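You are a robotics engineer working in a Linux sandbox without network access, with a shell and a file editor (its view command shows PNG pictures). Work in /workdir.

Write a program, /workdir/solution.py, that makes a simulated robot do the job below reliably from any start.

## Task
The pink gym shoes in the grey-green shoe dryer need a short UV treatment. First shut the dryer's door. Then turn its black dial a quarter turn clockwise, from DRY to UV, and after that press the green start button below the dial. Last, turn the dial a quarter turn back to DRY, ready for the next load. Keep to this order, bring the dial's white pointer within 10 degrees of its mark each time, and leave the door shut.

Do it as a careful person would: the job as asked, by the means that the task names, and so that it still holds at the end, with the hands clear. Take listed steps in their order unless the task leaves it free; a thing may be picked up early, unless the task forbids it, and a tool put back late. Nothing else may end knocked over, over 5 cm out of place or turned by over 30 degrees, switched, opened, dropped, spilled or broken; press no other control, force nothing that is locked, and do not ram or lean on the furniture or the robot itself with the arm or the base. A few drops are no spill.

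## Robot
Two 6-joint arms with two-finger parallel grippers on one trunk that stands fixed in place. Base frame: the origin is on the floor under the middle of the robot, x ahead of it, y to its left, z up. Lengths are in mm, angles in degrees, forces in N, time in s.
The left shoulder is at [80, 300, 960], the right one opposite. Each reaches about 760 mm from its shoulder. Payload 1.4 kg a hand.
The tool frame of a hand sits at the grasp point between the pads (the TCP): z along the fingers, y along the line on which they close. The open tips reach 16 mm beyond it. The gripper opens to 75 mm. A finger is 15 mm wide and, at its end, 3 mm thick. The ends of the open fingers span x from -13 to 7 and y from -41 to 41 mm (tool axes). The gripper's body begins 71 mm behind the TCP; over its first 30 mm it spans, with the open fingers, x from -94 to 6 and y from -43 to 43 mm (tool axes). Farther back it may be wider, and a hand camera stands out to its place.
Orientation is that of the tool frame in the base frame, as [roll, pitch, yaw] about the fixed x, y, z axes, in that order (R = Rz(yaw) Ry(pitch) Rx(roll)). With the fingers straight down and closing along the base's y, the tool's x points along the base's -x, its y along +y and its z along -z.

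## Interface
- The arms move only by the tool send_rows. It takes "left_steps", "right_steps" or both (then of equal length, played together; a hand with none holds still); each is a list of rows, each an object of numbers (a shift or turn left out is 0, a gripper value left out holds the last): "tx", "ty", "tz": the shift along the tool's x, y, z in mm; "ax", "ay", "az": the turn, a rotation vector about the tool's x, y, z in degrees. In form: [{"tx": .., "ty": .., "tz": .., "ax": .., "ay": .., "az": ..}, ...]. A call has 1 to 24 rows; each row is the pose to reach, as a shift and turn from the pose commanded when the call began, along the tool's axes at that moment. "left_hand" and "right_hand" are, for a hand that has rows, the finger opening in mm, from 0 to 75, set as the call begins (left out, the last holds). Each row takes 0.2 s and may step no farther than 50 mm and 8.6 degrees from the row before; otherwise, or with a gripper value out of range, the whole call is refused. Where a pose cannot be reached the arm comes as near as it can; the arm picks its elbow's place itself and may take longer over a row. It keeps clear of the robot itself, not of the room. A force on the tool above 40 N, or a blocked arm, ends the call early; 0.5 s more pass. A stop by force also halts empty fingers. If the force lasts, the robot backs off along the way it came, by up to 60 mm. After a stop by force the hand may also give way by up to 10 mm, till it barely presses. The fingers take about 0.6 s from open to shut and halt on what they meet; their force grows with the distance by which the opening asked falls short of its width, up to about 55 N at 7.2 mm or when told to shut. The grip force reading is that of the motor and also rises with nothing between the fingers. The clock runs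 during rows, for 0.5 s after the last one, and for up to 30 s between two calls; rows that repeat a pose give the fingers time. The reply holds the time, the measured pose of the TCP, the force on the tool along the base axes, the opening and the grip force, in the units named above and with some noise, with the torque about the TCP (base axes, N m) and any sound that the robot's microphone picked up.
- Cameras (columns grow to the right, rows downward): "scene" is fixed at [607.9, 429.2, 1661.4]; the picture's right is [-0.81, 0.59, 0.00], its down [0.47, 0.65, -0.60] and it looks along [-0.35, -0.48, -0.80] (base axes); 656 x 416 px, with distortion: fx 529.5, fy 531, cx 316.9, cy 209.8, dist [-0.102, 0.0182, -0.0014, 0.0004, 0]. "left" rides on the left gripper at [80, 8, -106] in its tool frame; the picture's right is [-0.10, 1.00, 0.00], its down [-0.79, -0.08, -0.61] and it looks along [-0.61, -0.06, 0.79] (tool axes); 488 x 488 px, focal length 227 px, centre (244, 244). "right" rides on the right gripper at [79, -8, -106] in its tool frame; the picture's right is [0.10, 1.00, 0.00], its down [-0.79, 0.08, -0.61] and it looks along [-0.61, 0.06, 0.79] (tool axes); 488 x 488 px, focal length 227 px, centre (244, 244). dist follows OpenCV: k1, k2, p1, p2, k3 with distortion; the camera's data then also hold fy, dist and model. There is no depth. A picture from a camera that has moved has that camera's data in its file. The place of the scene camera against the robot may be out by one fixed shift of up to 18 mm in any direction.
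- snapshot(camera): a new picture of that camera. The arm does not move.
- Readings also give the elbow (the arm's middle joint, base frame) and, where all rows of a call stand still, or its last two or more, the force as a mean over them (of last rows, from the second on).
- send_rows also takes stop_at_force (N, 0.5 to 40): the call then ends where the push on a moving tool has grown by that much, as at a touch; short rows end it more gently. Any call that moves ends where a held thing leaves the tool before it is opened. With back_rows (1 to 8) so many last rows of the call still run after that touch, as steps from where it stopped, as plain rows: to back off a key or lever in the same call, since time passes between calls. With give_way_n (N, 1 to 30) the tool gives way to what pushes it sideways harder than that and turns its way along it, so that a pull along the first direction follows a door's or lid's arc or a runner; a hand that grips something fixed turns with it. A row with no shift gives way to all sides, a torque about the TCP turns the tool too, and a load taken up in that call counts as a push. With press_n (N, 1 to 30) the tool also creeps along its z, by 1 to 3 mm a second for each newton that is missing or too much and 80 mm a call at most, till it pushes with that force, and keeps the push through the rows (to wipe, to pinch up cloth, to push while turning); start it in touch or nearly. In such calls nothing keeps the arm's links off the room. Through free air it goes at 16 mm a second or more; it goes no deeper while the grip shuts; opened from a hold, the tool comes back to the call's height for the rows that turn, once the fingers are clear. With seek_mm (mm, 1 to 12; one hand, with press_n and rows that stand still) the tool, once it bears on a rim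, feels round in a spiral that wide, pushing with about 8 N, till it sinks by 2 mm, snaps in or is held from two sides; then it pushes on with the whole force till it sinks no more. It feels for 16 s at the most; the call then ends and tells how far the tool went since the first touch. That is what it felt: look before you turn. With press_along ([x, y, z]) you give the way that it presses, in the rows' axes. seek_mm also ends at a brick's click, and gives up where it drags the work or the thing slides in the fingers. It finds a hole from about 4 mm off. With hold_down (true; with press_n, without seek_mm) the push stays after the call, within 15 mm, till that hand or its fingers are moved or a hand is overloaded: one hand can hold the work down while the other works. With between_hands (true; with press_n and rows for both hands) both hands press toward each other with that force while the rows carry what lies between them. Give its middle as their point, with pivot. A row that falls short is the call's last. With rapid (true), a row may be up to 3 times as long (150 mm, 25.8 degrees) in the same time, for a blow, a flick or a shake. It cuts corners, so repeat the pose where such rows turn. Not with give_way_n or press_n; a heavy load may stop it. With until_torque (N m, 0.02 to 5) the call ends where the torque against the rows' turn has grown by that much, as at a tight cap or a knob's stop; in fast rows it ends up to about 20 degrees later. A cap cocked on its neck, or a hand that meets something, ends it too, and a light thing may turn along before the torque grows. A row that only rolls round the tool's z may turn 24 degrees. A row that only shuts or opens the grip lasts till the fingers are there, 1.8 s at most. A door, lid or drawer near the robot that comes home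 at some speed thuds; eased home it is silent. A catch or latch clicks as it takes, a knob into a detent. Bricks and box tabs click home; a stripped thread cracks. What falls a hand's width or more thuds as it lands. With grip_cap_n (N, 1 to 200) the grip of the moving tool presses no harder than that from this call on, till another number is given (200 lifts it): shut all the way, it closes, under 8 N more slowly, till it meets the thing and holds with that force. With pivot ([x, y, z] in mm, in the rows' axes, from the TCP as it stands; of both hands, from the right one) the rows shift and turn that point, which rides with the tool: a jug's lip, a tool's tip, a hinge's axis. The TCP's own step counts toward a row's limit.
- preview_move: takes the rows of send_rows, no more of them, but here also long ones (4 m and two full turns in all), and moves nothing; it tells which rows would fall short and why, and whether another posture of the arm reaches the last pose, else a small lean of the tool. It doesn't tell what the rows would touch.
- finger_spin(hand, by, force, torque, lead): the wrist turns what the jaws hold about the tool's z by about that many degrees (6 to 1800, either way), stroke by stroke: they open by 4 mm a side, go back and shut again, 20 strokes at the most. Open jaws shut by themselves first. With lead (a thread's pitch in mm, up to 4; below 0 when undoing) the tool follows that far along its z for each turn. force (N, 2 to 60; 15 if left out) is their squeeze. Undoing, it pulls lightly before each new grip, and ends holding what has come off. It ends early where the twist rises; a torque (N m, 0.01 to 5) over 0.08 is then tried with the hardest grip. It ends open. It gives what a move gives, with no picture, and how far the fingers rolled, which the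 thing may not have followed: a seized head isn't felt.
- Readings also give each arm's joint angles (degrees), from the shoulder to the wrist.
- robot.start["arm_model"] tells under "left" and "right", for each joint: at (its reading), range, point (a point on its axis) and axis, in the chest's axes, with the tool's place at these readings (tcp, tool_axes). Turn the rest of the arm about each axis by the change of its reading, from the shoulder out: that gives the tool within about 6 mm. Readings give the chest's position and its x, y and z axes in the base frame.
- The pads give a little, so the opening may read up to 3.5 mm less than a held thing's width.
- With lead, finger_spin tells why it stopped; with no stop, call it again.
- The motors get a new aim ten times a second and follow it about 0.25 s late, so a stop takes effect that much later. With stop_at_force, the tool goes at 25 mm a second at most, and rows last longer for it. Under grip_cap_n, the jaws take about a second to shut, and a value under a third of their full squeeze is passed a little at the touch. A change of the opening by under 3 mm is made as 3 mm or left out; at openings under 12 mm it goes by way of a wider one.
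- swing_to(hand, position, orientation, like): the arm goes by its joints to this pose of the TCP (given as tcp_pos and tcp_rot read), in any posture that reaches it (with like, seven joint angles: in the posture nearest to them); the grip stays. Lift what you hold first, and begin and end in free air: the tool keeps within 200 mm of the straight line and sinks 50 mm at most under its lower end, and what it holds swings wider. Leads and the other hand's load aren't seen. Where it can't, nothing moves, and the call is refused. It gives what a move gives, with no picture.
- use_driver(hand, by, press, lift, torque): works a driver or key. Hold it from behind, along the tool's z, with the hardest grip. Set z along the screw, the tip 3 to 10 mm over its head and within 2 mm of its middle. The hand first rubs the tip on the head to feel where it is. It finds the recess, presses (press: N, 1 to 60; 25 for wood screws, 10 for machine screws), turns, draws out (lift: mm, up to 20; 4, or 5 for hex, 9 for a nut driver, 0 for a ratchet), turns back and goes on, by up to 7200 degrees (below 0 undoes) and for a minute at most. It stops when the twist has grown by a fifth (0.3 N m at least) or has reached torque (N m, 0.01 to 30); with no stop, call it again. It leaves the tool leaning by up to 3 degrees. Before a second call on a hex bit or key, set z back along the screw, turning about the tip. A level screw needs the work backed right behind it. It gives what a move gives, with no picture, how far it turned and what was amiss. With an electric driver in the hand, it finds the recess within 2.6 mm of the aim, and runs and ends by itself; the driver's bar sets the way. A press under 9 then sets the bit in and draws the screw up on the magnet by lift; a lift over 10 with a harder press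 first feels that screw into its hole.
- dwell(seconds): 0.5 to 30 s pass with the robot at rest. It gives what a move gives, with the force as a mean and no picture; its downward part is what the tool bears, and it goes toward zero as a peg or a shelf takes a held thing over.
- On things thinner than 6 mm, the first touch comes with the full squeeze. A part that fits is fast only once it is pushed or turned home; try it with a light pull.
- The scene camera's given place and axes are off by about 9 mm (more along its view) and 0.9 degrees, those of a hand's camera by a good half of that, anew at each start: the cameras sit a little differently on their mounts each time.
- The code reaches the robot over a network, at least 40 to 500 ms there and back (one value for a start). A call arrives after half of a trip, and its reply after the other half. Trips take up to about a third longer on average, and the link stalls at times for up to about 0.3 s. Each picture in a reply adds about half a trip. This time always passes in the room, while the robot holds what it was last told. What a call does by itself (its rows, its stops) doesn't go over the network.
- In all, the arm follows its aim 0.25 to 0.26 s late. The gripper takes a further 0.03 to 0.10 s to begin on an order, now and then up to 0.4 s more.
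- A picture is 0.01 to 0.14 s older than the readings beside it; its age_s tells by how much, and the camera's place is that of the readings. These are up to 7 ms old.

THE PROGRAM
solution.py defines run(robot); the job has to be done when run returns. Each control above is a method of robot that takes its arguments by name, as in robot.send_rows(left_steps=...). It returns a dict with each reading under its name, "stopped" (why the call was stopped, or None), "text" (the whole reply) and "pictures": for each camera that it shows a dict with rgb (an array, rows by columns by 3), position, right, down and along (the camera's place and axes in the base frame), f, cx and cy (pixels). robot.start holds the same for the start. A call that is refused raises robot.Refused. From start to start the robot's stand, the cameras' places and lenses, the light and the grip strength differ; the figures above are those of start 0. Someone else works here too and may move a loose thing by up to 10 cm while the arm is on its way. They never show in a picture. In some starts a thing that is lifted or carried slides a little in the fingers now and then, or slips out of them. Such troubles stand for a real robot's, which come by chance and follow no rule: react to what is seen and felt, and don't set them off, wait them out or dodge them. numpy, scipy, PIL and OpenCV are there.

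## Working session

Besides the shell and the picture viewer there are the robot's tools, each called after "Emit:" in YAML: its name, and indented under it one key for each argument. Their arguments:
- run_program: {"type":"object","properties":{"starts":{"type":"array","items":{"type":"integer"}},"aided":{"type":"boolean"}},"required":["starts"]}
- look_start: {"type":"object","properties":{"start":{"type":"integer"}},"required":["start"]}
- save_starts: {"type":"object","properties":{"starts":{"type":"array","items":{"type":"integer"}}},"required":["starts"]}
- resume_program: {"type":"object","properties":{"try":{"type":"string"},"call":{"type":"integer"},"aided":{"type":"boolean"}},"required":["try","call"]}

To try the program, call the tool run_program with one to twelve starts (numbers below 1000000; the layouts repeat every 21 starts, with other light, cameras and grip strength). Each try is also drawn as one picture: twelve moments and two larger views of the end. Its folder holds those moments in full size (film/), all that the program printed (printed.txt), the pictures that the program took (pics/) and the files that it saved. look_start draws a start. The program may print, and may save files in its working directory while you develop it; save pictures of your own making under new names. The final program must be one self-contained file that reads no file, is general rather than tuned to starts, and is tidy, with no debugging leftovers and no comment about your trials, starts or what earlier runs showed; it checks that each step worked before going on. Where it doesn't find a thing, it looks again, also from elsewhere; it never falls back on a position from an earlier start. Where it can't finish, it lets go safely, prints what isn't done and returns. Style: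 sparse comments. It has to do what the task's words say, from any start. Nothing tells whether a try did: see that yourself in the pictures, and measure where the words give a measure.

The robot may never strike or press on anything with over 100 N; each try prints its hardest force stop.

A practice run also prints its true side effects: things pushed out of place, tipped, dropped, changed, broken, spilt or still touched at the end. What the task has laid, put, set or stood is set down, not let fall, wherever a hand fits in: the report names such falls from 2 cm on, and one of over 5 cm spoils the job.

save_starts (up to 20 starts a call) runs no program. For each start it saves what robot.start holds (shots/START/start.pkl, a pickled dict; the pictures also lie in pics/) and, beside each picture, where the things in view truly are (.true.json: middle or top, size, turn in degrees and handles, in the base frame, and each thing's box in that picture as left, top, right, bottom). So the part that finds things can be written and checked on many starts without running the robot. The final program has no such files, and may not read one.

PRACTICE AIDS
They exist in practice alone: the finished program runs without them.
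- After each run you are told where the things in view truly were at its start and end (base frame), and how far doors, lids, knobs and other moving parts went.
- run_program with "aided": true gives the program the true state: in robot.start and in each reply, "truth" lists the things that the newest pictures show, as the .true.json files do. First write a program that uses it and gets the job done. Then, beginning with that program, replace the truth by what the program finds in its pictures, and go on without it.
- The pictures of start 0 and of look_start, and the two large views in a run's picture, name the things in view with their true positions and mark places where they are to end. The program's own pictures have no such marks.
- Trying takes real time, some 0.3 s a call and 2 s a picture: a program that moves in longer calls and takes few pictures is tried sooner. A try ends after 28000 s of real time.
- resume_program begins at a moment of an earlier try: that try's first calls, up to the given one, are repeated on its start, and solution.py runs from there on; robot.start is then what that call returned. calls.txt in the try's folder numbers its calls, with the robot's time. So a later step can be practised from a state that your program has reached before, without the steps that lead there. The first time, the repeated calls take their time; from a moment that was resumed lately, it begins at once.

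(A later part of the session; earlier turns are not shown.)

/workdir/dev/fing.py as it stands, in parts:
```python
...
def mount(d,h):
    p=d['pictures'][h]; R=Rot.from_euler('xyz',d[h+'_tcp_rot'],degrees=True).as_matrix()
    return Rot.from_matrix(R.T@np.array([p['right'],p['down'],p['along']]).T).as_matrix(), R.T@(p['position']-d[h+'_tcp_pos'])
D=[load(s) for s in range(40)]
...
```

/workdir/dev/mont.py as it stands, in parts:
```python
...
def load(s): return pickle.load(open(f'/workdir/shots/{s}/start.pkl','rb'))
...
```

```bash
cd /workdir; cat > dev/core.py <<'E'
import cv2
import numpy as np
from scipy.optimize import least_squares
from scipy.spatial.transform import Rotation

# The dryer's own frame (mm): origin where the dial's axis meets the panel, x into it, y left, z up.
PLATE = np.array([[0, 58.2, 108.8], [0, -58.2, 108.8], [0, -58.2, -164.6], [0, 58.2, -164.6]])
GREEN = np.array([-6.0, 27.0, -64.0])
RED = np.array([-6.0, -27.0, -64.0])
ON_LAMP = np.array([-1.0, 38.4, 70.3])
RUN_LAMP = np.array([-1.0, 12.8, 70.3])
BUTTON_RADIUS, BUTTON_HEIGHT = 12.5, 11.0
DIAL_HEIGHT = 21.0
DRY, UV = -45.0, 45.0  # clockwise from straight up

# Outline of one finger as its camera sees it, in tool axes; y counts from the pad.
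FINGER = np.array([[-40, 0, -30], [-5.5, 0, 16.3], [5, 0, 16], [5, 1.7, 15.8], [5, 6.8, -10.4], [5, 16, -32]])
FINGER_ROOT = np.array([[5, 32, -62], [-75, 0, -75]])
TIP = 16.0


def pose(rotation=np.eye(3), position=(0, 0, 0)):
    out = np.eye(4)
    out[:3, :3], out[:3, 3] = rotation, position
    return out


def shift(*offset):
    return pose(position=offset)


def turn(axes, *degrees):
    return pose(Rotation.from_euler(axes, np.squeeze(degrees), degrees=True).as_matrix())


def hand_pose(position, yaw=0.0, dip=0.0, roll=0.0):
    """Fingers along +x with the camera below them, then rolled, dipped and yawed."""
    return shift(*position) @ turn("ZYZ", yaw, 90 + dip, roll)


def carry(frame, points):
    return np.asarray(points) @ frame[:3, :3].T + frame[:3, 3]


def difference(start, end):
    """Shift (mm) and rotation vector (degrees) from start to end, in the axes of start."""
    step = np.linalg.inv(start) @ end
    return np.r_[step[:3, 3], Rotation.from_matrix(step[:3, :3]).as_rotvec(degrees=True)]


def stepped(start, step):
    return start @ pose(Rotation.from_rotvec(step[3:], degrees=True).as_matrix(), step[:3])


def unit(vectors):
    return vectors / np.linalg.norm(vectors, axis=-1, keepdims=True)


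def along_lines(lines, spacing):
    """Points spread over the lines, each with its line's direction."""
    points, directions = [], []
    for a, b in lines:
        count = max(1, round(np.linalg.norm(b - a) / spacing))
        points.append(a + (np.arange(count)[:, None] + 0.5) / count * (b - a))
        directions.append(np.tile(unit(b - a), (count, 1)))
    return np.vstack(points), np.vstack(directions)


def sample(image, pixels):
    flat = np.clip(pixels, -1e4, 1e4).reshape(-1, pixels.shape[-2], 2).astype(np.float32)
    values = cv2.remap(image, flat[..., 0], flat[..., 1], cv2.INTER_LINEAR, borderMode=cv2.BORDER_REPLICATE)
    return values.reshape(pixels.shape[:-1] + image.shape[2:])


class View:
    """A hand camera's picture, with the tool's pose and the camera's place on the tool."""

    def __init__(self, picture, tool, gap, mount_error):
        rgb = np.ascontiguousarray(picture["rgb"], np.uint8)
        self.focal = np.array([picture["f"], picture.get("fy", picture["f"])])
        self.centre = np.array([picture["cx"], picture["cy"]]) - 0.5
        if picture.get("dist") is not None:
            matrix = np.vstack([np.c_[np.diag(self.focal), self.centre], [0, 0, 1]])
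            rgb = cv2.undistort(rgb, matrix, np.array(picture["dist"], float))
        self.rgb = cv2.GaussianBlur(rgb.astype(np.float32), (0, 0), 0.9)
        log = np.log(self.rgb + 15)
        self.slopes = cv2.Sobel(log, -1, 1, 0) / 8, cv2.Sobel(log, -1, 0, 1) / 8
        axes = Rotation.from_matrix(np.c_[picture["right"], picture["down"], picture["along"]])
        self.tool, self.gap = tool, gap
        self.mount = shift(*mount_error) @ np.linalg.inv(tool) @ pose(axes.as_matrix(), picture["position"])
        self.camera = tool @ self.mount
        self.free = self._free_mask()
        self.in_dryer = None

    def _free_mask(self):
        free = np.zeros(self.rgb.shape[:2], np.uint8)
        free[4:-4, 4:-4] = 1
        body = [[x, y, z] for x, z in ((6, -64), (6, -115), (-90, -64)) for y in (-45, 45)]
        parts = [np.array(body, float)] + [self.finger(np.vstack([FINGER, FINGER_ROOT]), s) for s in (1, -1)]
        for part in parts:
            hull = cv2.convexHull(self.project(self.mount, part).astype(np.int32))
            cv2.fillConvexPoly(free, hull, 0)
        return cv2.erode(free, np.ones((9, 9), np.uint8)).astype(np.float32)

    def finger(self, outline, side):
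        return (outline + [0, self.gap / 2, 0]) * [1, side, 1]

    def project(self, camera, points):
        local = (points - camera[:3, 3]) @ camera[:3, :3]
        return local[..., :2] / np.maximum(local[..., 2:], 1.0) * self.focal + self.centre

    def normals(self, camera, points, directions):
        along = unit(self.project(camera, points + directions) - self.project(camera, points) + 1e-9)
        return np.stack([along[..., 1], -along[..., 0]], -1)

    def slope(self, pixels, normals):
        """Change of each colour across an edge."""
        return sample(self.slopes[0], pixels) * normals[..., :1] + sample(self.slopes[1], pixels) * normals[..., 1:]

    def sees(self, pixels):
        return sample(self.free, np.atleast_2d(pixels)) > 0.5

    def edges(self, pixels, normals, reach, strength):
        """The strongest edge within reach of each pixel, along its normal."""
        steps = np.arange(-reach, reach + 0.1, 0.25)
        lines = pixels[:, None] + steps[:, None] * normals[:, None]
        response = strength(self.slope(lines, normals[:, None]))
        best = response.argmax(1)
        found = (best > 0) & (best < len(steps) - 1) & (response.max(1) > 0.03)
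        return lines[np.arange(len(best)), best], found


def fit_mount(view):
    """How far the camera sits from its given place, from the outline of the open fingers."""
    outlines = [view.finger(FINGER, side) for side in (1, -1)]
    points, directions = along_lines([line for o in outlines for line in zip(o, o[1:])], 3.0)
    normals = view.normals(view.mount, points, directions)
    size = lambda slope: np.linalg.norm(slope, axis=-1)
    grid = np.mgrid[-18:19:1.5, -18:19:1.5, -18:19:1.5].reshape(3, -1).T
    response = size(view.slope(view.project(view.mount, points - grid[:, None]), normals))
    error = grid[np.tanh(response / 0.1).mean(1).argmax()]
    for reach in (3.0, 2.0):
        edge, found = view.edges(view.project(view.mount, points - error), normals, reach, size)
        if found.mean() < 0.8:
            return None
        miss = lambda e: ((view.project(view.mount, points - e) - edge) * normals).sum(1)[found]
        error = least_squares(miss, error, loss="soft_l1", f_scale=0.4).x
    return error if np.median(np.abs(miss(error))) < 0.7 else None


def round_spots(score, levels):
    """Centres and radii of the round patches that stand out in score."""
    spots = []
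    for level in levels:
        _, _, stats, centres = cv2.connectedComponentsWithStats((score > level).astype(np.uint8))
        for (_, _, width, height, area), centre in zip(stats[1:], centres[1:]):
            round_enough = area > 0.6 * width * height and 0.45 < width / height < 2.2
            if round_enough and 6 < area < 6000 and all(np.linalg.norm(centre - c) > r for c, r in spots):
                spots.append((centre, np.sqrt(area / np.pi)))
    return spots


def fit_panel(view, guess, green, red, lamps):
    """The camera's pose in the dryer's frame, and the share of the plate's rim that agrees with it."""
    rim, directions = along_lines(zip(PLATE, np.roll(PLATE, -1, 0)), 8.0)
    marks, seen = [GREEN, RED], [green, red]
    edge = normals = np.zeros((len(rim), 2))
    found = np.zeros(len(rim), bool)

    def miss(step):
        camera = stepped(guess, step)
        spots = view.project(camera, np.array(marks)) - seen
        sides = ((view.project(camera, rim) - edge) * normals).sum(1)[found]
        return np.r_[2 * spots.ravel(), sides, 0.1 * step[3:]]

    step = least_squares(miss, np.zeros(6)).x
    scale = np.linalg.norm(green - red) / np.linalg.norm(GREEN - RED)
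    expected = view.project(stepped(guess, step), ON_LAMP)
    lamp = min(lamps, key=lambda c: np.linalg.norm(c - expected), default=None)
    if lamp is not None and np.linalg.norm(lamp - expected) < 20 * scale and view.sees(lamp + [[0, 0], [6, 0], [-6, 0]]).all():
        marks.append(ON_LAMP)
        seen.append(lamp)
        step = least_squares(miss, step).x
    for reach in (3 + 6 * scale, 2 + 3 * scale, 2.5, 2.0):
        camera = stepped(guess, step)
        pixels, normals = view.project(camera, rim), view.normals(camera, rim, directions)
        edge, found = view.edges(pixels, normals, reach, lambda slope: slope.mean(-1))
        visible = view.sees(pixels)
        found &= visible
        step = least_squares(miss, step, loss="cauchy", f_scale=0.3 * reach).x
    errors = np.abs(miss(step)[:-3])
    spots, sides = np.split(errors, [2 * len(marks)])
    if visible.sum() < 20 or spots.max() > 5 or np.linalg.norm(step[3:]) > 30:
        return None, 0.0
    return stepped(guess, step), (sides < 0.8).sum() / visible.sum()


def find_panel(view, facing):
    """Sets the camera's pose in the dryer's frame; facing is a rough guess of the dryer's axes."""
    r, g, b = np.moveaxis(view.rgb, -1, 0)
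    total = r + g + b + 30
    greens = round_spots((g - np.maximum(r, b)) / total, (0.06, 0.09, 0.04, 0.12))
    reds = round_spots((r - np.maximum(g, b)) / total, (0.1, 0.15, 0.06, 0.2))
    lamps = [centre for centre, _ in round_spots(view.rgb.min(-1), (170, 140, 200))]
    axes = facing[:3, :3].T @ view.camera[:3, :3]
    best = 0.6
    for green, green_radius in greens:
        for red, red_radius in reds:
            rays = np.c_[(np.array([green, red]) - view.centre) / view.focal, [1, 1]] @ axes.T
            if rays[:, 0].min() < 0.2:
                continue
            on_panel = rays / rays[:, :1]
            _, left, up = on_panel[0] - on_panel[1]
            spacing = np.linalg.norm(green - red) * BUTTON_RADIUS / (GREEN[1] - RED[1])
            if abs(up) > 0.4 * left or not all(0.6 < radius / spacing < 1.7 for radius in (green_radius, red_radius)):
                continue
            guess = pose(axes, GREEN - on_panel[0] * (GREEN[1] - RED[1]) / left)
            camera, share = fit_panel(view, guess, green, red, lamps)
            if share > best:
                view.in_dryer, best = camera, share
    view.share = best
    return view.in_dryer is not None
E
cat > dev/t1.py <<'E'
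from core import *
import pickle,time
np.set_printoptions(precision=2,suppress=True,linewidth=170)
log=pickle.load(open('runs/003_start0/log.pkl','rb'))
M=pickle.load(open('dev/M.pkl','rb')); cams=pickle.load(open('dev/cams.pkl','rb'))
err=np.zeros(3); ims=[]
for i,s in enumerate(log):
    p=s['pictures']['right']; cam=pose(Rotation.from_matrix(np.c_[p['right'],p['down'],p['along']]).as_matrix(),p['position'])
    tool=cam@np.linalg.inv(pose(*M['right'])); gap={6:0,7:40}.get(i,75)
    t=time.time()
    if i==0: err=fit_mount(View(p,tool,gap,err)); print(err,time.time()-t)
    v=View(p,tool,gap,err); ok=find_panel(v,np.eye(4))
    print(i,ok,v.share,time.time()-t, difference(v.in_dryer,pose(*cams[i])) if ok else '')
    im=(255*(v.rgb[:,:,::-1]/255)**.7*(0.6+.4*v.free[...,None])).astype(np.uint8)
    ims.append(im[::-1,::-1])
    # pointer centroid and axis on several planes
    for X in (-19,-21,-23,-25):
        Y,Z=np.meshgrid(np.arange(-18,18.1,.25),np.arange(-18,18.1,.25))
        g=sample(v.rgb.mean(-1),v.project(v.in_dryer,np.stack([0*Y+X,Y,Z],-1)))
        w=np.maximum(g-(g[Y*Y+Z*Z<18*18].max()+np.median(g))/2,0)*(Y*Y+Z*Z<18*18)
        print('   ',X,np.array([(w*Y).sum(),(w*Z).sum()])/w.sum(),end='')
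    print()
cv2.imwrite('dev/z.png',np.hstack([ims[i] for i in (1,6,7)]))
print(hand_pose((0,0,0),0,90).round(2))
E
python3 dev/t1.py
```

```text
[5.01 1.11 2.47] 0.5341918468475342
0 True 1.0 0.6074633598327637 [-0.88  2.57  2.74  0.37  0.16 -0.08]
    -19 [7.97 5.13]    -21 [7.75 5.7 ]    -23 [7.54 6.27]    -25 [7.32 6.83]
1 True 1.0 0.12643098831176758 [ 1.88  0.77  1.91  0.24 -0.25 -0.12]
    -19 [8.06 6.96]    -21 [7.8  7.07]    -23 [7.54 7.18]    -25 [7.28 7.29]
2 True 1.0 0.06591463088989258 [-1.24 -1.18  0.6  -0.12  0.2   0.05]
    -19 [7.85 8.1 ]    -21 [7.79 7.84]    -23 [7.72 7.56]    -25 [7.63 7.26]
3 True 1.0 0.0673060417175293 [ 0.65 -0.66  0.5  -0.06 -0.14 -0.04]
    -19 [7.84 8.59]    -21 [7.85 8.13]    -23 [7.8  7.62]    -25 [7.69 7.05]
4 True 1.0 0.07023978233337402 [-1.41 -1.04  0.31 -0.19  0.36  0.17]
    -19 [7.61 9.59]    -21 [7.86 8.74]    -23 [7.94 7.73]    -25 [7.84 6.53]
5 True 1.0 0.06694936752319336 [-2.37 -0.66  0.62 -0.08  0.71  0.36]
    -19 [7.45 9.97]    -21 [7.73 8.92]    -23 [7.79 7.65]    -25 [7.63 6.15]
6 True 1.0 0.06128859519958496 [ 0.96  0.52  0.31  0.17 -0.18 -0.17]
    -19 [8.81 8.27]    -21 [8.12 7.76]    -23 [7.21 6.99]    -25 [6.23 6.15]
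7 True 1.0 0.06837892532348633 [-1.21  1.24  0.62  0.41  0.25  0.2 ]
    -19 [6.22 9.49]    -21 [6.92 8.52]    -23 [7.59 7.51]    -25 [8.26 6.51]
8 True 1.0 0.06432509422302246 [-0.07  0.26  0.37  0.1   0.01 -0.03]
    -19 [8.14 6.98]    -21 [7.98 7.  ]    -23 [7.8 7. ]    -25 [7.63 7.  ]
[[-1.  0.  0.  0.]
 [ 0.  1.  0.  0.]
 [-0.  0. -1.  0.]
 [ 0.  0.  0.  1.]]
```

View /workdir/dev/z.png

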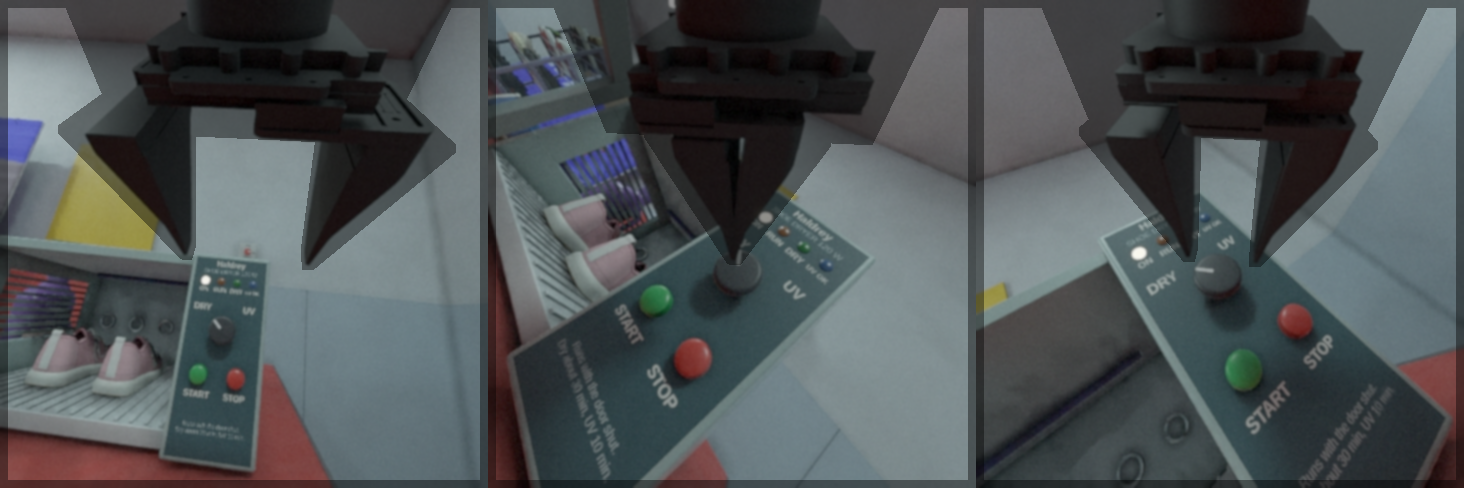

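```bash
cd /workdir; sed -i 's/^DIAL_HEIGHT = 21.0/DIAL_HEIGHT = 23.0/' dev/core.py; cat > dev/exp1.py <<'E'


import pickle
np.set_printoptions(precision=1, suppress=True, linewidth=170)
HINGE = np.array([1.0, 473.0, 0.0])
LOG = []


def pointer_angle(view):
    y, z = np.mgrid[-17.5:17.6:0.25, -17.5:17.6:0.25]
    pixels = view.project(view.in_dryer, np.stack([np.full_like(y, -DIAL_HEIGHT), y, z], -1))
    face = np.hypot(y, z) < 17.5
    grey = sample(view.rgb.mean(-1), pixels)
    floor, peak = np.median(grey[face]), grey[face].max()
    weight = np.maximum(grey - (floor + peak) / 2, 0) * face
    spots = np.c_[-y.ravel(), z.ravel()]
    middle = np.average(spots, 0, weight.ravel())
    axis = np.linalg.eigh(np.cov(spots.T, aweights=weight.ravel()))[1][:, 1]
    axis *= np.sign(axis @ middle)
    return np.degrees([np.arctan2(*middle), np.arctan2(*axis)]), np.hypot(*middle), floor, peak


class Arm:
    def __init__(self, robot, side):
        self.robot, self.side, self.reply = robot, side, robot.start
        self.mount_error = np.zeros(3)

    @property
    def tool(self):
        rotation = Rotation.from_euler("xyz", self.reply[self.side + "_tcp_rot"], degrees=True)
        return pose(rotation.as_matrix(), self.reply[self.side + "_tcp_pos"])

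    def send(self, poses, gap=None, **options):
        start = self.tool
        rows = [dict(zip(("tx", "ty", "tz", "ax", "ay", "az"), difference(start, p).tolist())) for p in poses]
        options[self.side + "_steps"] = rows
        if gap is not None:
            options[self.side + "_hand"] = gap
        self.reply = r = self.robot.send_rows(**options)
        h = self.side
        extra = [l for l in r['text'].split('\n') if not l.startswith(('left_', 'right_', 'chest', 'clock', 'left joints', 'right joints'))]
        print(f"  {r['clock']:.1f} {h} n{len(rows)} pos", self.tool[:3, 3], 'miss', difference(self.tool, poses[-1]), 'F', r[h + '_force'], 'T', r[h + '_torque'], 'gap', r[h + '_finger_gap'], r[h+'_gripper_force'], r['stopped'], extra,
              [(t['name'][11:15], t['now']) for t in r.get('truth', []) if 'now' in t])
        return r

    def move(self, goal, pace=25.0, **options):
        start = self.tool
        step = difference(start, goal)
        count = int(np.ceil(max(np.linalg.norm(step[:3]) / pace, np.linalg.norm(step[3:]) / 6, 1)))
        path = [stepped(start, step * (i + 1) / count) for i in range(count)] + [goal]
        for i in range(0, len(path), 24):
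            self.send(path[i:i + 24], **options)

    def look(self, tag=''):
        s = self.robot.snapshot(camera=self.side)
        picture = s["pictures"][self.side]
        print('LOOK', tag, [(t['name'][11:15], t['now']) for t in s.get('truth', []) if 'now' in t])
        LOG.append(dict(tag=tag, side=self.side, picture=picture, tool=self.tool, gap=self.reply[self.side + "_finger_gap"], err=self.mount_error, truth=s.get('truth')))
        return View(picture, self.tool, self.reply[self.side + "_finger_gap"], self.mount_error)


def run(robot):
    try:
        job(robot)
    finally:
        pickle.dump(LOG, open('log.pkl', 'wb'))


def job(robot):
    inv = np.linalg.inv
    right, left = Arm(robot, 'right'), Arm(robot, 'left')
    truth = {t['name'][11:]: t for t in robot.start['truth']}
    true = shift(*truth['programme dial']['pivot'])
    state = {}

    def locate(tag):
        v = right.look(tag)
        if not find_panel(v, state.get('dryer', np.eye(4))):
            print('   NOT FOUND')
            return None
        state['dryer'] = v.camera @ inv(v.in_dryer)
        print('   dryer vs true', difference(true, state['dryer']), round(v.share, 2), 'pointer', pointer_angle(v))
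        return v

    def servo(goal, tag, n=3):
        right.move(state['dryer'] @ goal)
        for i in range(n):
            locate(tag)
            miss = difference(right.tool, state['dryer'] @ goal)
            print('   servo miss', miss)
            if np.abs(miss[:3]).max() < 1.2 and np.abs(miss[3:]).max() < 1.5:
                break
            right.move(state['dryer'] @ goal)

    right.move(hand_pose((320, -220, 1060), dip=30), gap=75)
    right.mount_error = fit_mount(right.look('mount'))
    print('mount', right.mount_error)
    locate('survey')
    right.move(hand_pose((320, -190, 1060), dip=40, yaw=35))
    locate('door')
    v = left.look('start')
    print('left mount', fit_mount(v))
    right.move(hand_pose((320, -240, 1040), dip=30, yaw=10))
    locate('survey2')

    def push_pose(angle, radius=320, height=92):
        hinge = true @ shift(*HINGE) @ turn('z', -angle)
        tip = carry(hinge, [0, -radius, height])
        return hand_pose(tip, yaw=-0.5 * angle - 15, dip=40) @ shift(0, 0, -TIP)
    start = truth['door']['now'] + 12
    left.move(shift(0, 0, 1095 - left.tool[2, 3]) @ left.tool)
    left.move(shift(0, 0, 70) @ push_pose(start), gap=0)
    left.look('above')
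    left.move(push_pose(start))
    left.look('before')
    for a in (50, 30, 10):
        left.send([push_pose(x) for x in np.arange(start - 2, a - .1, -2)])
        start = a
        left.look('push')
        right.look('door%d' % a)
    for a in (6, 3, 1, 0, -1, -2):
        left.move(push_pose(a), pace=4, stop_at_force=15)
        left.look('push')
    left.move(shift(-60, 0, 20) @ left.tool)
    left.move(hand_pose((350, 300, 1080), dip=50))
    locate('shut')

    def dial(a, b):
        grip = lambda x, roll: hand_pose((x, 0, 0), roll=roll) @ shift(1.5, 0, 0)
        servo(grip(-60, a), 'predial')
        right.move(state['dryer'] @ grip(-23, a), pace=10, gap=60)
        locate('around')
        print('   miss', difference(right.tool, state['dryer'] @ grip(-23, a)))
        right.send([right.tool] * 3, gap=0, grip_cap_n=25)
        locate('gripped')
        s = np.sign(b - a)
        for d in (30, 30, 20, 10, 5):
            right.move(right.tool @ turn('z', s * d))
            locate('turned')
        right.send([right.tool] * 3, gap=60)
        right.move(right.tool @ shift(0, 0, -45), pace=15)
        locate('released')

    right.move(state['dryer'] @ hand_pose((-140, 0, 10), dip=15))
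    locate('near')
    dial(-45, 45)
    press = lambda x: hand_pose((x, 27, -64), dip=12) @ shift(0, 0, -TIP)
    right.move(state['dryer'] @ press(-70), gap=0)
    servo(press(-40), 'prepress')
    for x in (-16, -11, -8, -5, -2):
        right.move(state['dryer'] @ press(x), pace=5)
        locate('press')
        print('   tip', carry(inv(state['dryer']) @ right.tool, [0, 0, TIP]))
    right.move(state['dryer'] @ press(-70))
    right.move(state['dryer'] @ hand_pose((-110, 0, 10), dip=15), gap=75)
    locate('pressed')
    dial(45, -45)
    right.move(state['dryer'] @ hand_pose((-140, 0, 10), dip=15), gap=75)
    locate('end')
E
cat dev/core.py dev/exp1.py > solution.py
```

```text
(no output)
```

Emit:
run_program:
  starts: [0]
  aided: true

```text
start 0: the program ran to its end; ended at 103 s after 104 calls; force stops 0; side effects: none; picture: runs/004_start0/film.png
truly, at the start (base frame, mm): shoe dryer door middle [427.0, 183.0, 896.0], turned to 60.0 degrees (shut 0.0, open 115.0); shoe dryer programme dial middle [593.0, -175.0, 924.0], turned to 0.0 degrees (shut 0.0, open 90.0); shoe dryer start button middle [602.0, -148.0, 860.0], slid to -0.0 (shut 0.0, open 4.0); shoe dryer stop button middle [602.0, -202.0, 860.0], slid to -0.0 (shut 0.0, open 4.0); wax tin lid middle [595.0, 410.0, 744.0], turned -90.0 degrees; sponge middle [410.0, 630.0, 756.0]
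truly, at the end (base frame, mm): shoe dryer door middle [617.0, 84.0, 896.0], turned to -0.0 degrees (shut 0.0, open 115.0); shoe dryer programme dial middle [593.0, -175.0, 924.0], turned to -0.0 degrees (shut 0.0, open 90.0); shoe dryer start button middle [602.0, -148.0, 860.0], slid to -0.0 (shut 0.0, open 4.0); shoe dryer stop button middle [602.0, -202.0, 860.0], slid to -0.0 (shut 0.0, open 4.0); microfibre cloth middle [821.0, 19.0, 1043.0], its own corners [[641.0, 174.0, 1043.0], [668.0, -149.0, 1044.0], [990.0, -129.0, 1043.0], [964.0, 193.0, 1045.0]], 100% lying open; gym shoe middle [820.0, 32.0, 830.0], turned 0.0 degrees
truly, parts that move: shoe dryer door turns from 0 (shut) to 115 (open) degrees: 60 at the start, -0 to 60 on the way, -0 at the end; shoe dryer programme dial turns from 0 (shut) to 90 (open) degrees: 0 at the start, 0 to 90 on the way, -0 at the end; shoe dryer start button slides from 0 (shut) to 4 (open) mm: -0 at the start, -0 to 4 on the way, -0 at the end; shoe dryer stop button slides from 0 (shut) to 4 (open) mm: -0 at the start, -0 to -0 on the way, -0 at the end
1613554088303), np.float32(6.4306226), np.float32(59.732056))
  93.8 right n5 pos [ 582.8 -173.4  934.9] miss [ 0.2 -1.3 -0.2  0.3 -0.1  0.1] F [0.3, 0.6, 2.9] T [0.09, -0.04, -0.26] gap 39.8 21.7 None [] [('door', -0.0), ('prog', 9.9), ('star', -0.0), ('stop', -0.0)]
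LOOK turned [('door', -0.0), ('prog', 9.9), ('star', -0.0), ('stop', -0.0)]
   dryer vs true [-2.4  0.1 10.1 -0.2 -1.6  0.9] 1.0 pointer (array([-48.7,  37.1]), np.float64(16.538984184098), np.float32(10.965928), np.float32(94.20851))
  95.2 right n3 pos [ 582.9 -173.9  934.8] miss [-0.4  0.3 -0.1  0.1 -0.  -0.4] F [0.1, -2.0, 1.6] T [0.13, -0.23, -0.13] gap 39.8 21.2 None [] [('door', -0.0), ('prog', 0.2), ('star', -0.0), ('stop', -0.0)]
LOOK turned [('door', -0.0), ('prog', 0.2), ('star', -0.0), ('stop', -0.0)]
   dryer vs true [-2.5  0.3  9.7 -0.  -1.6  0.7] 1.0 pointer (array([-39.5,  42.6]), np.float64(16.50988748983508), np.float32(12.6499405), np.float32(89.90723))
  97.0 right n2 pos [ 583.  -173.1  934.5] miss [ 0.4 -0.8 -0.1 -0.2  0.1 -2.1] F [-2.8, -1.7, 2.7] T [0.53, 0.36, 0.36] gap 39.6 28.3 None [] [('door', -0.0), ('prog', -0.0), ('star', -0.0), ('stop', -0.0)]
LOOK turned [('door', -0.0), ('prog', -0.0), ('star', -0.0), ('stop', -0.0)]
   dryer vs true [-2.7  0.7  9.5 -0.1 -1.6  0.8] 1.0 pointer (array([-37.5,  45. ]), np.float64(16.542947936509357), np.float32(13.538647), np.float32(87.703674))
  98.7 right n3 pos [ 583.  -176.   935.4] miss [-1.6  2.6  0.  -0.2 -0.3  2.6] F [-2.1, -0.5, 1.9] T [0.05, 0.06, 0.09] gap 59.6 0.0 None [] [('door', -0.0), ('prog', -0.0), ('star', -0.0), ('stop', -0.0)]
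  100.1 right n4 pos [ 540.  -177.9  925.8] miss [-5.8 -5.4 -1.7  0.3 -0.9  0.5] F [4.1, 0.7, -4.0] T [0.0, 0.08, 0.06] gap 59.6 0.1 None [] [('door', -0.0), ('prog', -0.0), ('star', -0.0), ('stop', -0.0)]
LOOK released [('door', -0.0), ('prog', -0.0), ('star', -0.0), ('stop', -0.0)]
   dryer vs true [-3.1  3.1 10.9  0.2 -1.5  0.8] 1.0 pointer (array([-46.7, -45.2]), np.float64(10.85976625811435), np.float32(35.124916), np.float32(122.57512))
  103.0 right n10 pos [ 463.2 -170.6  946.3] miss [ 4.8 -3.2  1.5 -0.3  1.1  0.4] F [1.7, 2.5, -2.2] T [-0.01, -0.11, -0.02] gap 74.5 0.1 None [] [('door', -0.0), ('prog', -0.0), ('star', -0.0), ('stop', -0.0)]
LOOK end [('door', -0.0), ('prog', -0.0), ('star', -0.0), ('stop', -0.0)]
   dryer vs true [ 0.2  3.4 11.   0.6 -1.3  0.8] 1.0 pointer (array([-45.8, -45.3]), np.float64(10.827191173648535), np.float32(33.954067), np.float32(120.89983))
```

```bash
cd /workdir; sed -e "s/np.float[0-9]*//g" -e "s/('stop', -0.0)//" -e "s/pointer (array(\([^)]*\)).*/ptr \1/" runs/004_start0/printed.txt | grep -v "^LOOK" | cut -c1-260 | head -105
```

```text
  2.8 right n11 pos [ 320.  -219.6 1060.3] miss [ 0.3 -0.4  0.2 -0.3 -0.6 -0.3] F [2.1, 0.4, 2.9] T [0.01, 0.05, 0.04] gap 75.0 0.1 None [] [('door', 60.0), ('prog', 0.0), ('star', -0.0), ]
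mount [4.4 0.3 3.6]
   dryer vs true [ 3.5 12.5 10.7  0.8 -0.1  0.3] 1.0 ptr [-48.3, -45. ]
  5.8 right n8 pos [ 320.4 -190.9 1057.7] miss [-1.9  0.9 -1.3 -0.1  0.5  0.5] F [-2.7, -0.1, -2.9] T [0.03, -0.01, -0.04] gap 75.0 0.0 None [] [('door', 60.0), ('prog', 0.0), ('star', -0.0), ]
   dryer vs true [ 6.2 12.7 13.6  0.7 -1.2  1. ] 1.0 ptr [-49.6, -44.9]
left mount [-2.5  3.5  6.1]
  8.4 right n6 pos [ 318.5 -238.4 1042.1] miss [ 1.2 -1.8  2.1  0.5 -0.7  0.6] F [0.8, -0.2, 2.9] T [-0.08, 0.07, 0.05] gap 75.0 0.0 None [] [('door', 60.0), ('prog', 0.0), ('star', -0.0), ]
   dryer vs true [ 4.2 10.3 14.3  0.2 -0.5  0.6] 1.0 ptr [-49.7, -45. ]
  9.4 left n4 pos [ 305.2  298.2 1032.8] miss [  0.1  -0.1 -62.2   0.   -0.   -0.1] F [-0.6, 0.9, -0.7] T [-0.02, 0.01, -0.01] gap 75.0 0.0 None ['left hand out of reach, approached as far as the arm can: row 1 (row 1: joint 4 at its end (1 is at the shoulder)
  12.7 left n13 pos [ 295.9  209.  1095.9] miss [-0.5 -0.2 -0.   0.5 -0.1  0.5] F [1.3, -0.6, 2.2] T [0.02, 0.04, 0.05] gap 0.0 42.8 None [] [('door', 60.0), ('prog', 0.0), ('star', -0.0), ]
  14.2 left n4 pos [ 296.7  208.2 1027.1] miss [ 1.1 -0.3 -0.1 -0.3 -0.1 -0.1] F [0.5, 0.1, 2.8] T [0.03, 0.07, -0.02] gap 0.0 42.1 None [] [('door', 60.0), ('prog', 0.0), ('star', -0.0), ]
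  17.2 left n11 pos [ 350.5  102.5 1023.9] miss [-4.3  0.2  1.3 -0.6 -0.4 -0.2] F [-2.5, 2.7, -2.8] T [0.04, 0.06, -0.08] gap 0.0 41.8 None [] [('door', 49.1), ('prog', 0.0), ('star', -0.0), ]
  20.1 left n10 pos [ 438.2   27.  1031.3] miss [ 4.3 -0.4  2.6  0.4  0.8 -0.1] F [-4.1, 5.1, -2.3] T [0.03, 0.03, -0.07] gap 0.0 42.4 None [] [('door', 28.8), ('prog', 0.0), ('star', -0.0), ]
  23.0 left n10 pos [ 538.6  -16.1 1028.7] miss [ 1.2  3.8  2.3 -0.6  0.4 -0.2] F [-6.6, 4.1, -3.9] T [-0.02, -0.04, -0.04] gap 0.0 42.0 None [] [('door', 9.8), ('prog', 0.0), ('star', -0.0), ]
  25.5 left n8 pos [ 564.   -17.8 1027.2] miss [ 1.6  0.9 -0.5 -0.1 -0.2  0.1] F [-6.5, 3.8, -3.4] T [0.01, -0.02, -0.07] gap 0.0 42.7 None [] [('door', 6.2), ('prog', 0.0), ('star', -0.0), ]
  27.3 left n5 pos [ 580.7  -18.9 1026.4] miss [ 1.   0.4 -1.   0.  -0.3 -0.1] F [2.8, -2.1, 3.5] T [0.02, 0.03, 0.01] gap 0.0 42.2 None ['heard: click'] [('door', -0.0), ('prog', 0.0), ('star', -0.0), ]
  28.8 left n4 pos [ 584.8  -16.6 1026.9] miss [-3.5 -0.4  5.1 -0.2 -0.  -0.1] F [-9.9, 7.3, -5.0] T [-0.09, -0.13, 0.04] gap 0.0 42.4 stopped in row 4 (left hand): the force on the tool changed by as much as was asked; the commanded pose now lies on the row's
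  30.1 left n4 pos [ 590.5  -19.4 1032.4] miss [ 1.4  2.1  8.  -0.7  0.8 -0.2] F [0.3, -1.0, 2.2] T [-0.03, 0.05, 0.05] gap 0.0 42.2 None ['left hand out of reach, approached as far as the arm can: row 3 (row 3: the arm is stretched; short by 4.0 mm and 0.0 de
  31.3 left n5 pos [ 591.3  -19.3 1013.3] miss [-16.3   3.3  -1.   -0.5  -1.1  -0.9] F [-3.8, 2.1, -0.8] T [-0.05, -0.05, 0.0] gap 0.0 42.2 None ['left hand out of reach, approached as far as the arm can: row 2 (row 2: the arm is stretched; short by 4.0 mm and
  32.4 left n7 pos [ 592.5  -18.6 1023.4] miss [-11.4   3.7   9.1  -1.    0.1  -0.8] F [-5.1, 3.0, -0.2] T [-0.05, -0.08, -0.06] gap 0.0 42.4 None ['left hand out of reach, approached as far as the arm can: row 2 (row 2: the arm is stretched; short by 6.0 mm a
  34.0 left n4 pos [ 536.4  -17.4 1044.3] miss [ 2.9 -2.2 -2.1 -0.3  0.9  0.4] F [-3.9, 2.9, -3.0] T [-0.1, -0.06, -0.03] gap 0.0 42.1 None [] [('door', -0.0), ('prog', 0.0), ('star', -0.0), ]
  37.8 left n16 pos [ 348.9  297.  1084.2] miss [ 1.8  2.9  4.   1.2 -1.5 -0.5] F [2.0, -1.4, -0.1] T [-0.02, -0.03, -0.03] gap 0.0 42.6 None [] [('door', -0.0), ('prog', 0.0), ('star', -0.0), ]
   dryer vs true [ 4.  10.5 13.7  0.2 -0.8  0.1] 1.0 ptr [-47.9, -45. ]
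  40.4 right n9 pos [ 468.5 -164.9  943.2] miss [-3.2  0.1  1.6  0.1 -0.4  0.1] F [-1.3, -1.8, 3.3] T [-0.01, 0.12, 0.02] gap 75.0 0.1 None [] [('door', -0.0), ('prog', 0.0), ('star', -0.0), ]
   dryer vs true [-0.4  6.3 10.2  0.5 -1.3  1.2] 1.0 ptr [-46.2, -44.8]
  43.1 right n9 pos [ 546.4 -170.5  935.1] miss [ 2.8  2.   0.2 -0.1 -0.1 -0.1] F [-2.8, -0.8, 2.1] T [-0.02, 0.04, -0.06] gap 75.0 0.1 None [] [('door', -0.0), ('prog', 0.0), ('star', -0.0), ]
   dryer vs true [-2.2  1.  10.3  0.2 -1.5  1. ] 1.0 ptr [-47.3, -45.3]
   servo miss [ 6.3 -1.6 -1.7  0.1 -0.1 -0.4]
  44.3 right n2 pos [ 547.9 -174.3  935.4] miss [ 3.7  1.2 -3.2 -0.4  0.4 -0.6] F [-1.1, 0.6, 3.2] T [0.04, 0.06, -0.05] gap 75.0 0.1 None [] [('door', -0.0), ('prog', 0.0), ('star', -0.0), ]
   dryer vs true [-2.1  1.  10.2  0.2 -1.4  0.9] 1.0 ptr [-47.1, -44.9]
   servo miss [ 3.8  1.4 -3.1 -0.3  0.5 -0.6]
  45.7 right n2 pos [ 545.  -176.5  930.8] miss [-0.9 -0.2 -0.   0.1  0.   0.2] F [0.7, 2.3, 2.1] T [0.03, 0.04, -0.04] gap 75.0 0.0 None [] [('door', -0.0), ('prog', 0.0), ('star', -0.0), ]
   dryer vs true [-2.1  1.3 10.6  0.1 -1.5  1. ] 1.0 ptr [-48., -45.]
   servo miss [-1.4 -0.4 -0.   0.  -0.1  0.2]
  46.9 right n2 pos [ 544.9 -176.2  930.7] miss [-1.2 -0.7  0.1  0.  -0.1  0.2] F [0.7, 0.6, 1.0] T [0.06, 0.05, -0.04] gap 75.0 0.0 None [] [('door', -0.0), ('prog', 0.0), ('star', -0.0), ]
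  48.5 right n5 pos [ 580.2 -175.3  935.9] miss [ 2.   2.2  1.6 -0.5  0.5 -0. ] F [-2.9, -0.9, 2.5] T [0.06, -0.04, -0.03] gap 60.0 0.0 None [] [('door', -0.0), ('prog', 0.0), ('star', -0.0), ]
   dryer vs true [-2.2  0.3  9.5  0.1 -1.6  0.9] 1.0 ptr [-40.2,  -2.8]
   miss [ 3.5  2.3  1.5 -0.3  0.5 -0.1]
  51.1 right n3 pos [ 580.3 -174.3  934. ] miss [-0.6 -2.1 -0.1  0.5  0.   0.1] F [-4.4, -0.8, 3.4] T [0.03, 0.23, 0.23] gap 39.8 22.5 None [] [('door', -0.0), ('prog', 0.5), ('star', -0.0), ]
   dryer vs true [-2.   0.1  9.3  0.  -1.5  0.6] 1.0 ptr [-42.6,  40.2]
  53.2 right n6 pos [ 580.9 -175.4  935.5] miss [ 1.1  1.5 -0.7 -1.   0.5  0.5] F [-2.0, 0.7, 0.9] T [-0.06, 0.09, 0.1] gap 39.8 21.5 None [] [('door', -0.0), ('prog', 30.0), ('star', -0.0), ]
   dryer vs true [-2.2 -0.3  9.7  0.1 -1.5  0.7] 1.0 ptr [ -26.7, -114.7]
  55.2 right n6 pos [ 580.5 -177.   935. ] miss [-0.1  1.7  0.4 -0.6  0.2 -0. ] F [-4.9, 0.4, 1.2] T [-0.12, 0.11, -0.03] gap 39.8 22.3 None [] [('door', -0.0), ('prog', 60.3), ('star', -0.0), ]
   NOT FOUND
  57.0 right n5 pos [ 580.  -177.9  934.5] miss [ 0.1  1.   0.5 -0.3 -0.9  0.3] F [-4.3, 0.0, 3.6] T [-0.09, 0.02, -0.03] gap 39.8 22.5 None [] [('door', -0.0), ('prog', 80.0), ('star', -0.0), ]
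   dryer vs true [-2.8 -0.9  9.6 -0.1 -1.5  1.1] 1.0 ptr [ 24.7, 113.6]
  58.5 right n3 pos [ 579.8 -178.4  934. ] miss [-0.   0.7  0.2 -0.1 -0.3  0.1] F [-6.4, 0.7, 3.8] T [-0.21, 0.35, -0.26] gap 39.8 22.7 None [] [('door', -0.0), ('prog', 90.0), ('star', -0.0), ]
   dryer vs true [-2.8 -1.1  9.1 -0.2 -1.7  1. ] 1.0 ptr [ 52.3, 139. ]
  59.7 right n2 pos [ 580.1 -178.   933.6] miss [-0.6  0.  -0.3  0.6 -0.3  1.9] F [-5.3, -0.4, 3.7] T [-0.54, 0.12, -0.07] gap 39.8 21.7 None [] [('door', -0.0), ('prog', 90.0), ('star', -0.0), ]
   dryer vs true [-3.  -1.3  9.2 -0.1 -1.7  0.8] 1.0 ptr [ 50.3, 121.4]
  61.4 right n3 pos [ 579.7 -176.9  934.6] miss [-0.2 -1.5  0.4  0.1  0.  -2.3] F [-4.9, -0.7, 3.1] T [-0.07, -0.01, 0.03] gap 59.8 0.0 None [] [('door', -0.0), ('prog', 90.0), ('star', -0.0), ]
  62.8 right n4 pos [ 538.  -178.1  923.2] miss [-6.2  7.9 -3.2 -1.  -0.8  0.3] F [4.0, -0.3, -3.9] T [-0.1, 0.04, 0.04] gap 59.8 0.0 None [] [('door', -0.0), ('prog', 90.0), ('star', -0.0), ]
   dryer vs true [-4.5  2.3 11.  -0.1 -1.6  1.2] 1.0 ptr [48.3, 45.5]
  65.6 right n10 pos [ 516.9 -148.1  877.7] miss [ 5.5  0.5  2.   0.1  1.  -0.8] F [-0.9, -0.2, 2.8] T [-0.01, 0.1, -0.05] gap 11.7 0.1 None [] [('door', -0.0), ('prog', 90.0), ('star', -0.0), ]
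  66.8 right n3 pos [ 547.1 -143.9  877.2] miss [ 4.2 -3.1  1.5 -0.   0.5 -0.4] F [-2.8, -0.9, 2.2] T [0.05, -0.03, -0.01] gap 0.0 0.1 None [] [('door', -0.0), ('prog', 90.0), ('star', -0.0), ]
   dryer vs true [-1.2  0.7  8.7  0.5 -1.1  1.1] 1.0 ptr [45.5, 44.5]
   servo miss [ 5.2 -4.   4.6 -0.   0.9  0.1]
  68.1 right n2 pos [ 550.5 -148.   870. ] miss [-1.3  0.2  0.1 -0.2 -0.2  0.3] F [-2.4, 0.2, 0.5] T [0.0, -0.02, -0.06] gap 0.0 0.0 None [] [('door', -0.0), ('prog', 90.0), ('star', -0.0), ]
   dryer vs true [-1.3  0.9  8.6  0.5 -1.1  1.2] 1.0 ptr [46.8, 37.8]
   servo miss [-1.1  0.3 -0.1 -0.2 -0.2  0.3]
  70.1 right n6 pos [ 574.8 -146.8  871.6] miss [ 0.1 -0.4 -0.2  0.3  0.1  0.2] F [-3.1, -1.1, 3.0] T [0.04, -0.05, -0.08] gap 0.0 0.1 None [] [('door', -0.0), ('prog', 90.0), ('star', -0.0), ]
   dryer vs true [-0.9  0.1  8.2  0.4 -1.2  1.5] 1.0 ptr [56.9, 10.7]
   tip [-16.2  28.5 -63.5]
  71.6 right n3 pos [ 579.1 -147.1  871.9] miss [ 0.5 -1.1  1.   0.1  0.1 -0. ] F [-5.0, -0.9, 1.5] T [0.05, -0.09, -0.03] gap 0.0 0.1 None ['heard: click'] [('door', -0.0), ('prog', 90.0), ('star', 2.6), ]
   NOT FOUND
   tip [-11.9  28.1 -63.2]
  72.8 right n2 pos [ 580.9 -147.2  871.9] miss [ 0.3 -1.   2.2  0.1  0.  -0.1] F [-9.6, -1.8, 3.4] T [0.03, -0.13, 0.05] gap 0.0 0.1 None [] [('door', -0.0), ('prog', 90.0), ('star', 4.0), ]
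   NOT FOUND
   tip [-10.1  28.  -63.3]
  74.2 right n3 pos [ 581.4 -147.3  871.6] miss [-0.6 -0.9  4.6  0.1 -0.2  0. ] F [-17.5, -3.5, 6.5] T [0.07, -0.22, -0.01] gap 0.0 0.1 None [] [('door', -0.0), ('prog', 90.0), ('star', 4.0), ]
   NOT FOUND
   tip [ -9.6  27.9 -63.6]
  75.6 right n3 pos [ 582.  -147.6  871. ] miss [-1.7 -0.5  6.8 -0.5 -0.4  0.3] F [-28.5, -5.0, 10.4] T [0.09, -0.24, -0.03] gap 0.0 0.1 None [] [('door', -0.0), ('prog', 90.0), ('star', 4.0), ]
   NOT FOUND
   tip [ -9.1  27.4 -64.3]
  77.3 right n4 pos [ 538.5 -155.8  860.7] miss [ -5.6   6.6 -18.8  -0.1  -0.7   0.3] F [2.3, 1.1, -3.0] T [-0.07, 0.04, -0.01] gap 0.0 0.0 None [] [('door', -0.0), ('prog', 90.0), ('star', -0.0), ]
  78.8 right n5 pos [ 495.3 -175.9  943.2] miss [ 3.1 -2.   1.3  0.3  1.1 -0.2] F [1.9, 1.6, -1.3] T [-0.01, -0.05, -0.01] gap 74.5 0.0 None [] [('door', -0.0), ('prog', 90.0), ('star', -0.0), ]
   dryer vs true [-0.2  2.4 10.9  0.4 -1.3  1.2] 1.0 ptr [46.5, 45. ]
  81.5 right n9 pos [ 542.7 -172.5  931.3] miss [-1.   0.5  4.1 -0.4 -0.5  0.3] F [-2.5, -0.5, 1.8] T [-0.03, 0.08, 0.02] gap 74.5 0.1 None [] [('door', -0.0), ('prog', 90.0), ('star', -0.0), ]
   dryer vs true [-2.8 -0.4 10.3 -0.1 -1.7  0.8] 1.0 ptr [48.5, 45.6]
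   servo miss [-2.  -1.8  1.5 -0.4 -1.1 -0.2]
  82.8 right n2 pos [ 544.  -175.   931.8] miss [ 0.1 -0.3  0.2 -0.2 -0.3 -0.4] F [-3.5, -1.8, 4.5] T [-0.01, 0.11, 0.01] gap 74.5 0.0 None [] [('door', -0.0), ('prog', 90.0), ('star', -0.0), ]
   dryer vs true [-3.  -0.8 10.2 -0.2 -1.7  0.8] 1.0 ptr [48.3, 45. ]
   servo miss [-0.1 -0.7  0.  -0.2 -0.3 -0.5]
  85.1 right n5 pos [ 581.8 -176.2  940.4] miss [ 6.4 -4.8 -1.2  0.7  1.1 -0.3] F [-2.5, 0.3, 1.5] T [0.06, -0.08, -0.06] gap 59.6 0.0 None [] [('door', -0.0), ('prog', 90.0), ('star', -0.0), ]
   dryer vs true [-2.7 -1.6  9.3 -0.3 -1.6  0.8] 1.0 ptr [50.1, 50.1]
   miss [ 6.4 -6.  -0.9  0.8  1.1 -0.4]
  87.8 right n3 pos [ 582.  -178.1  934.2] miss [-3.1  5.7  0.  -0.9 -0.2  0.3] F [-2.6, 0.0, 0.2] T [-0.01, -0.02, -0.04] gap 39.8 21.0 None [] [('door', -0.0), ('prog', 89.1), ('star', -0.0), ]
   dryer vs true [-3.1 -0.6  9.7 -0.3 -1.7  1. ] 1.0 ptr [ 53.3, 141.9]
  89.8 right n6 pos [ 582.8 -176.8  935.5] miss [ 0.9 -1.6 -0.9  0.8  0.9 -0.9] F [-1.4, -0.6, -0.4] T [0.12, -0.06, -0.08] gap 39.8 21.1 None [] [('door', -0.0), ('prog', 60.1), ('star', -0.0), ]
   NOT FOUND
  91.8 right n6 pos [ 582.6 -174.6  935.5] miss [ 0.5 -2.1  0.1  0.8 -0.5 -0.1] F [1.1, 0.3, 0.6] T [0.09, -0.12, -0.22] gap 39.8 21.3 None [] [('door', -0.0), ('prog', 30.0), ('star', -0.0), ]
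   dryer vs true [-2.6  0.5 10.3 -0.2 -1.5  1.4] 1.0 ptr [-16.4,  69.6]
  93.8 right n5 pos [ 582.8 -173.4  934.9] miss [ 0.2 -1.3 -0.2  0.3 -0.1  0.1] F [0.3, 0.6, 2.9] T [0.09, -0.04, -0.26] gap 39.8 21.7 None [] [('door', -0.0), ('prog', 9.9), ('star', -0.0), ]
   dryer vs true [-2.4  0.1 10.1 -0.2 -1.6  0.9] 1.0 ptr [-48.7,  37.1]
  95.2 right n3 pos [ 582.9 -173.9  934.8] miss [-0.4  0.3 -0.1  0.1 -0.  -0.4] F [0.1, -2.0, 1.6] T [0.13, -0.23, -0.13] gap 39.8 21.2 None [] [('door', -0.0), ('prog', 0.2), ('star', -0.0), ]
   dryer vs true [-2.5  0.3  9.7 -0.  -1.6  0.7] 1.0 ptr [-39.5,  42.6]
  97.0 right n2 pos [ 583.  -173.1  934.5] miss [ 0.4 -0.8 -0.1 -0.2  0.1 -2.1] F [-2.8, -1.7, 2.7] T [0.53, 0.36, 0.36] gap 39.6 28.3 None [] [('door', -0.0), ('prog', -0.0), ('star', -0.0), ]
   dryer vs true [-2.7  0.7  9.5 -0.1 -1.6  0.8] 1.0 ptr [-37.5,  45. ]
  98.7 right n3 pos [ 583.  -176.   935.4] miss [-1.6  2.6  0.  -0.2 -0.3  2.6] F [-2.1, -0.5, 1.9] T [0.05, 0.06, 0.09] gap 59.6 0.0 None [] [('door', -0.0), ('prog', -0.0), ('star', -0.0), ]
  100.1 right n4 pos [ 540.  -177.9  925.8] miss [-5.8 -5.4 -1.7  0.3 -0.9  0.5] F [4.1, 0.7, -4.0] T [0.0, 0.08, 0.06] gap 59.6 0.1 None [] [('door', -0.0), ('prog', -0.0), ('star', -0.0), ]
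   dryer vs true [-3.1  3.1 10.9  0.2 -1.5  0.8] 1.0 ptr [-46.7, -45.2]
  103.0 right n10 pos [ 463.2 -170.6  946.3] miss [ 4.8 -3.2  1.5 -0.3  1.1  0.4] F [1.7, 2.5, -2.2] T [-0.01, -0.11, -0.02] gap 74.5 0.1 None [] [('door', -0.0), ('prog', -0.0), ('star', -0.0), ]
   dryer vs true [ 0.2  3.4 11.   0.6 -1.3  0.8] 1.0 ptr [-45.8, -45.3]
```

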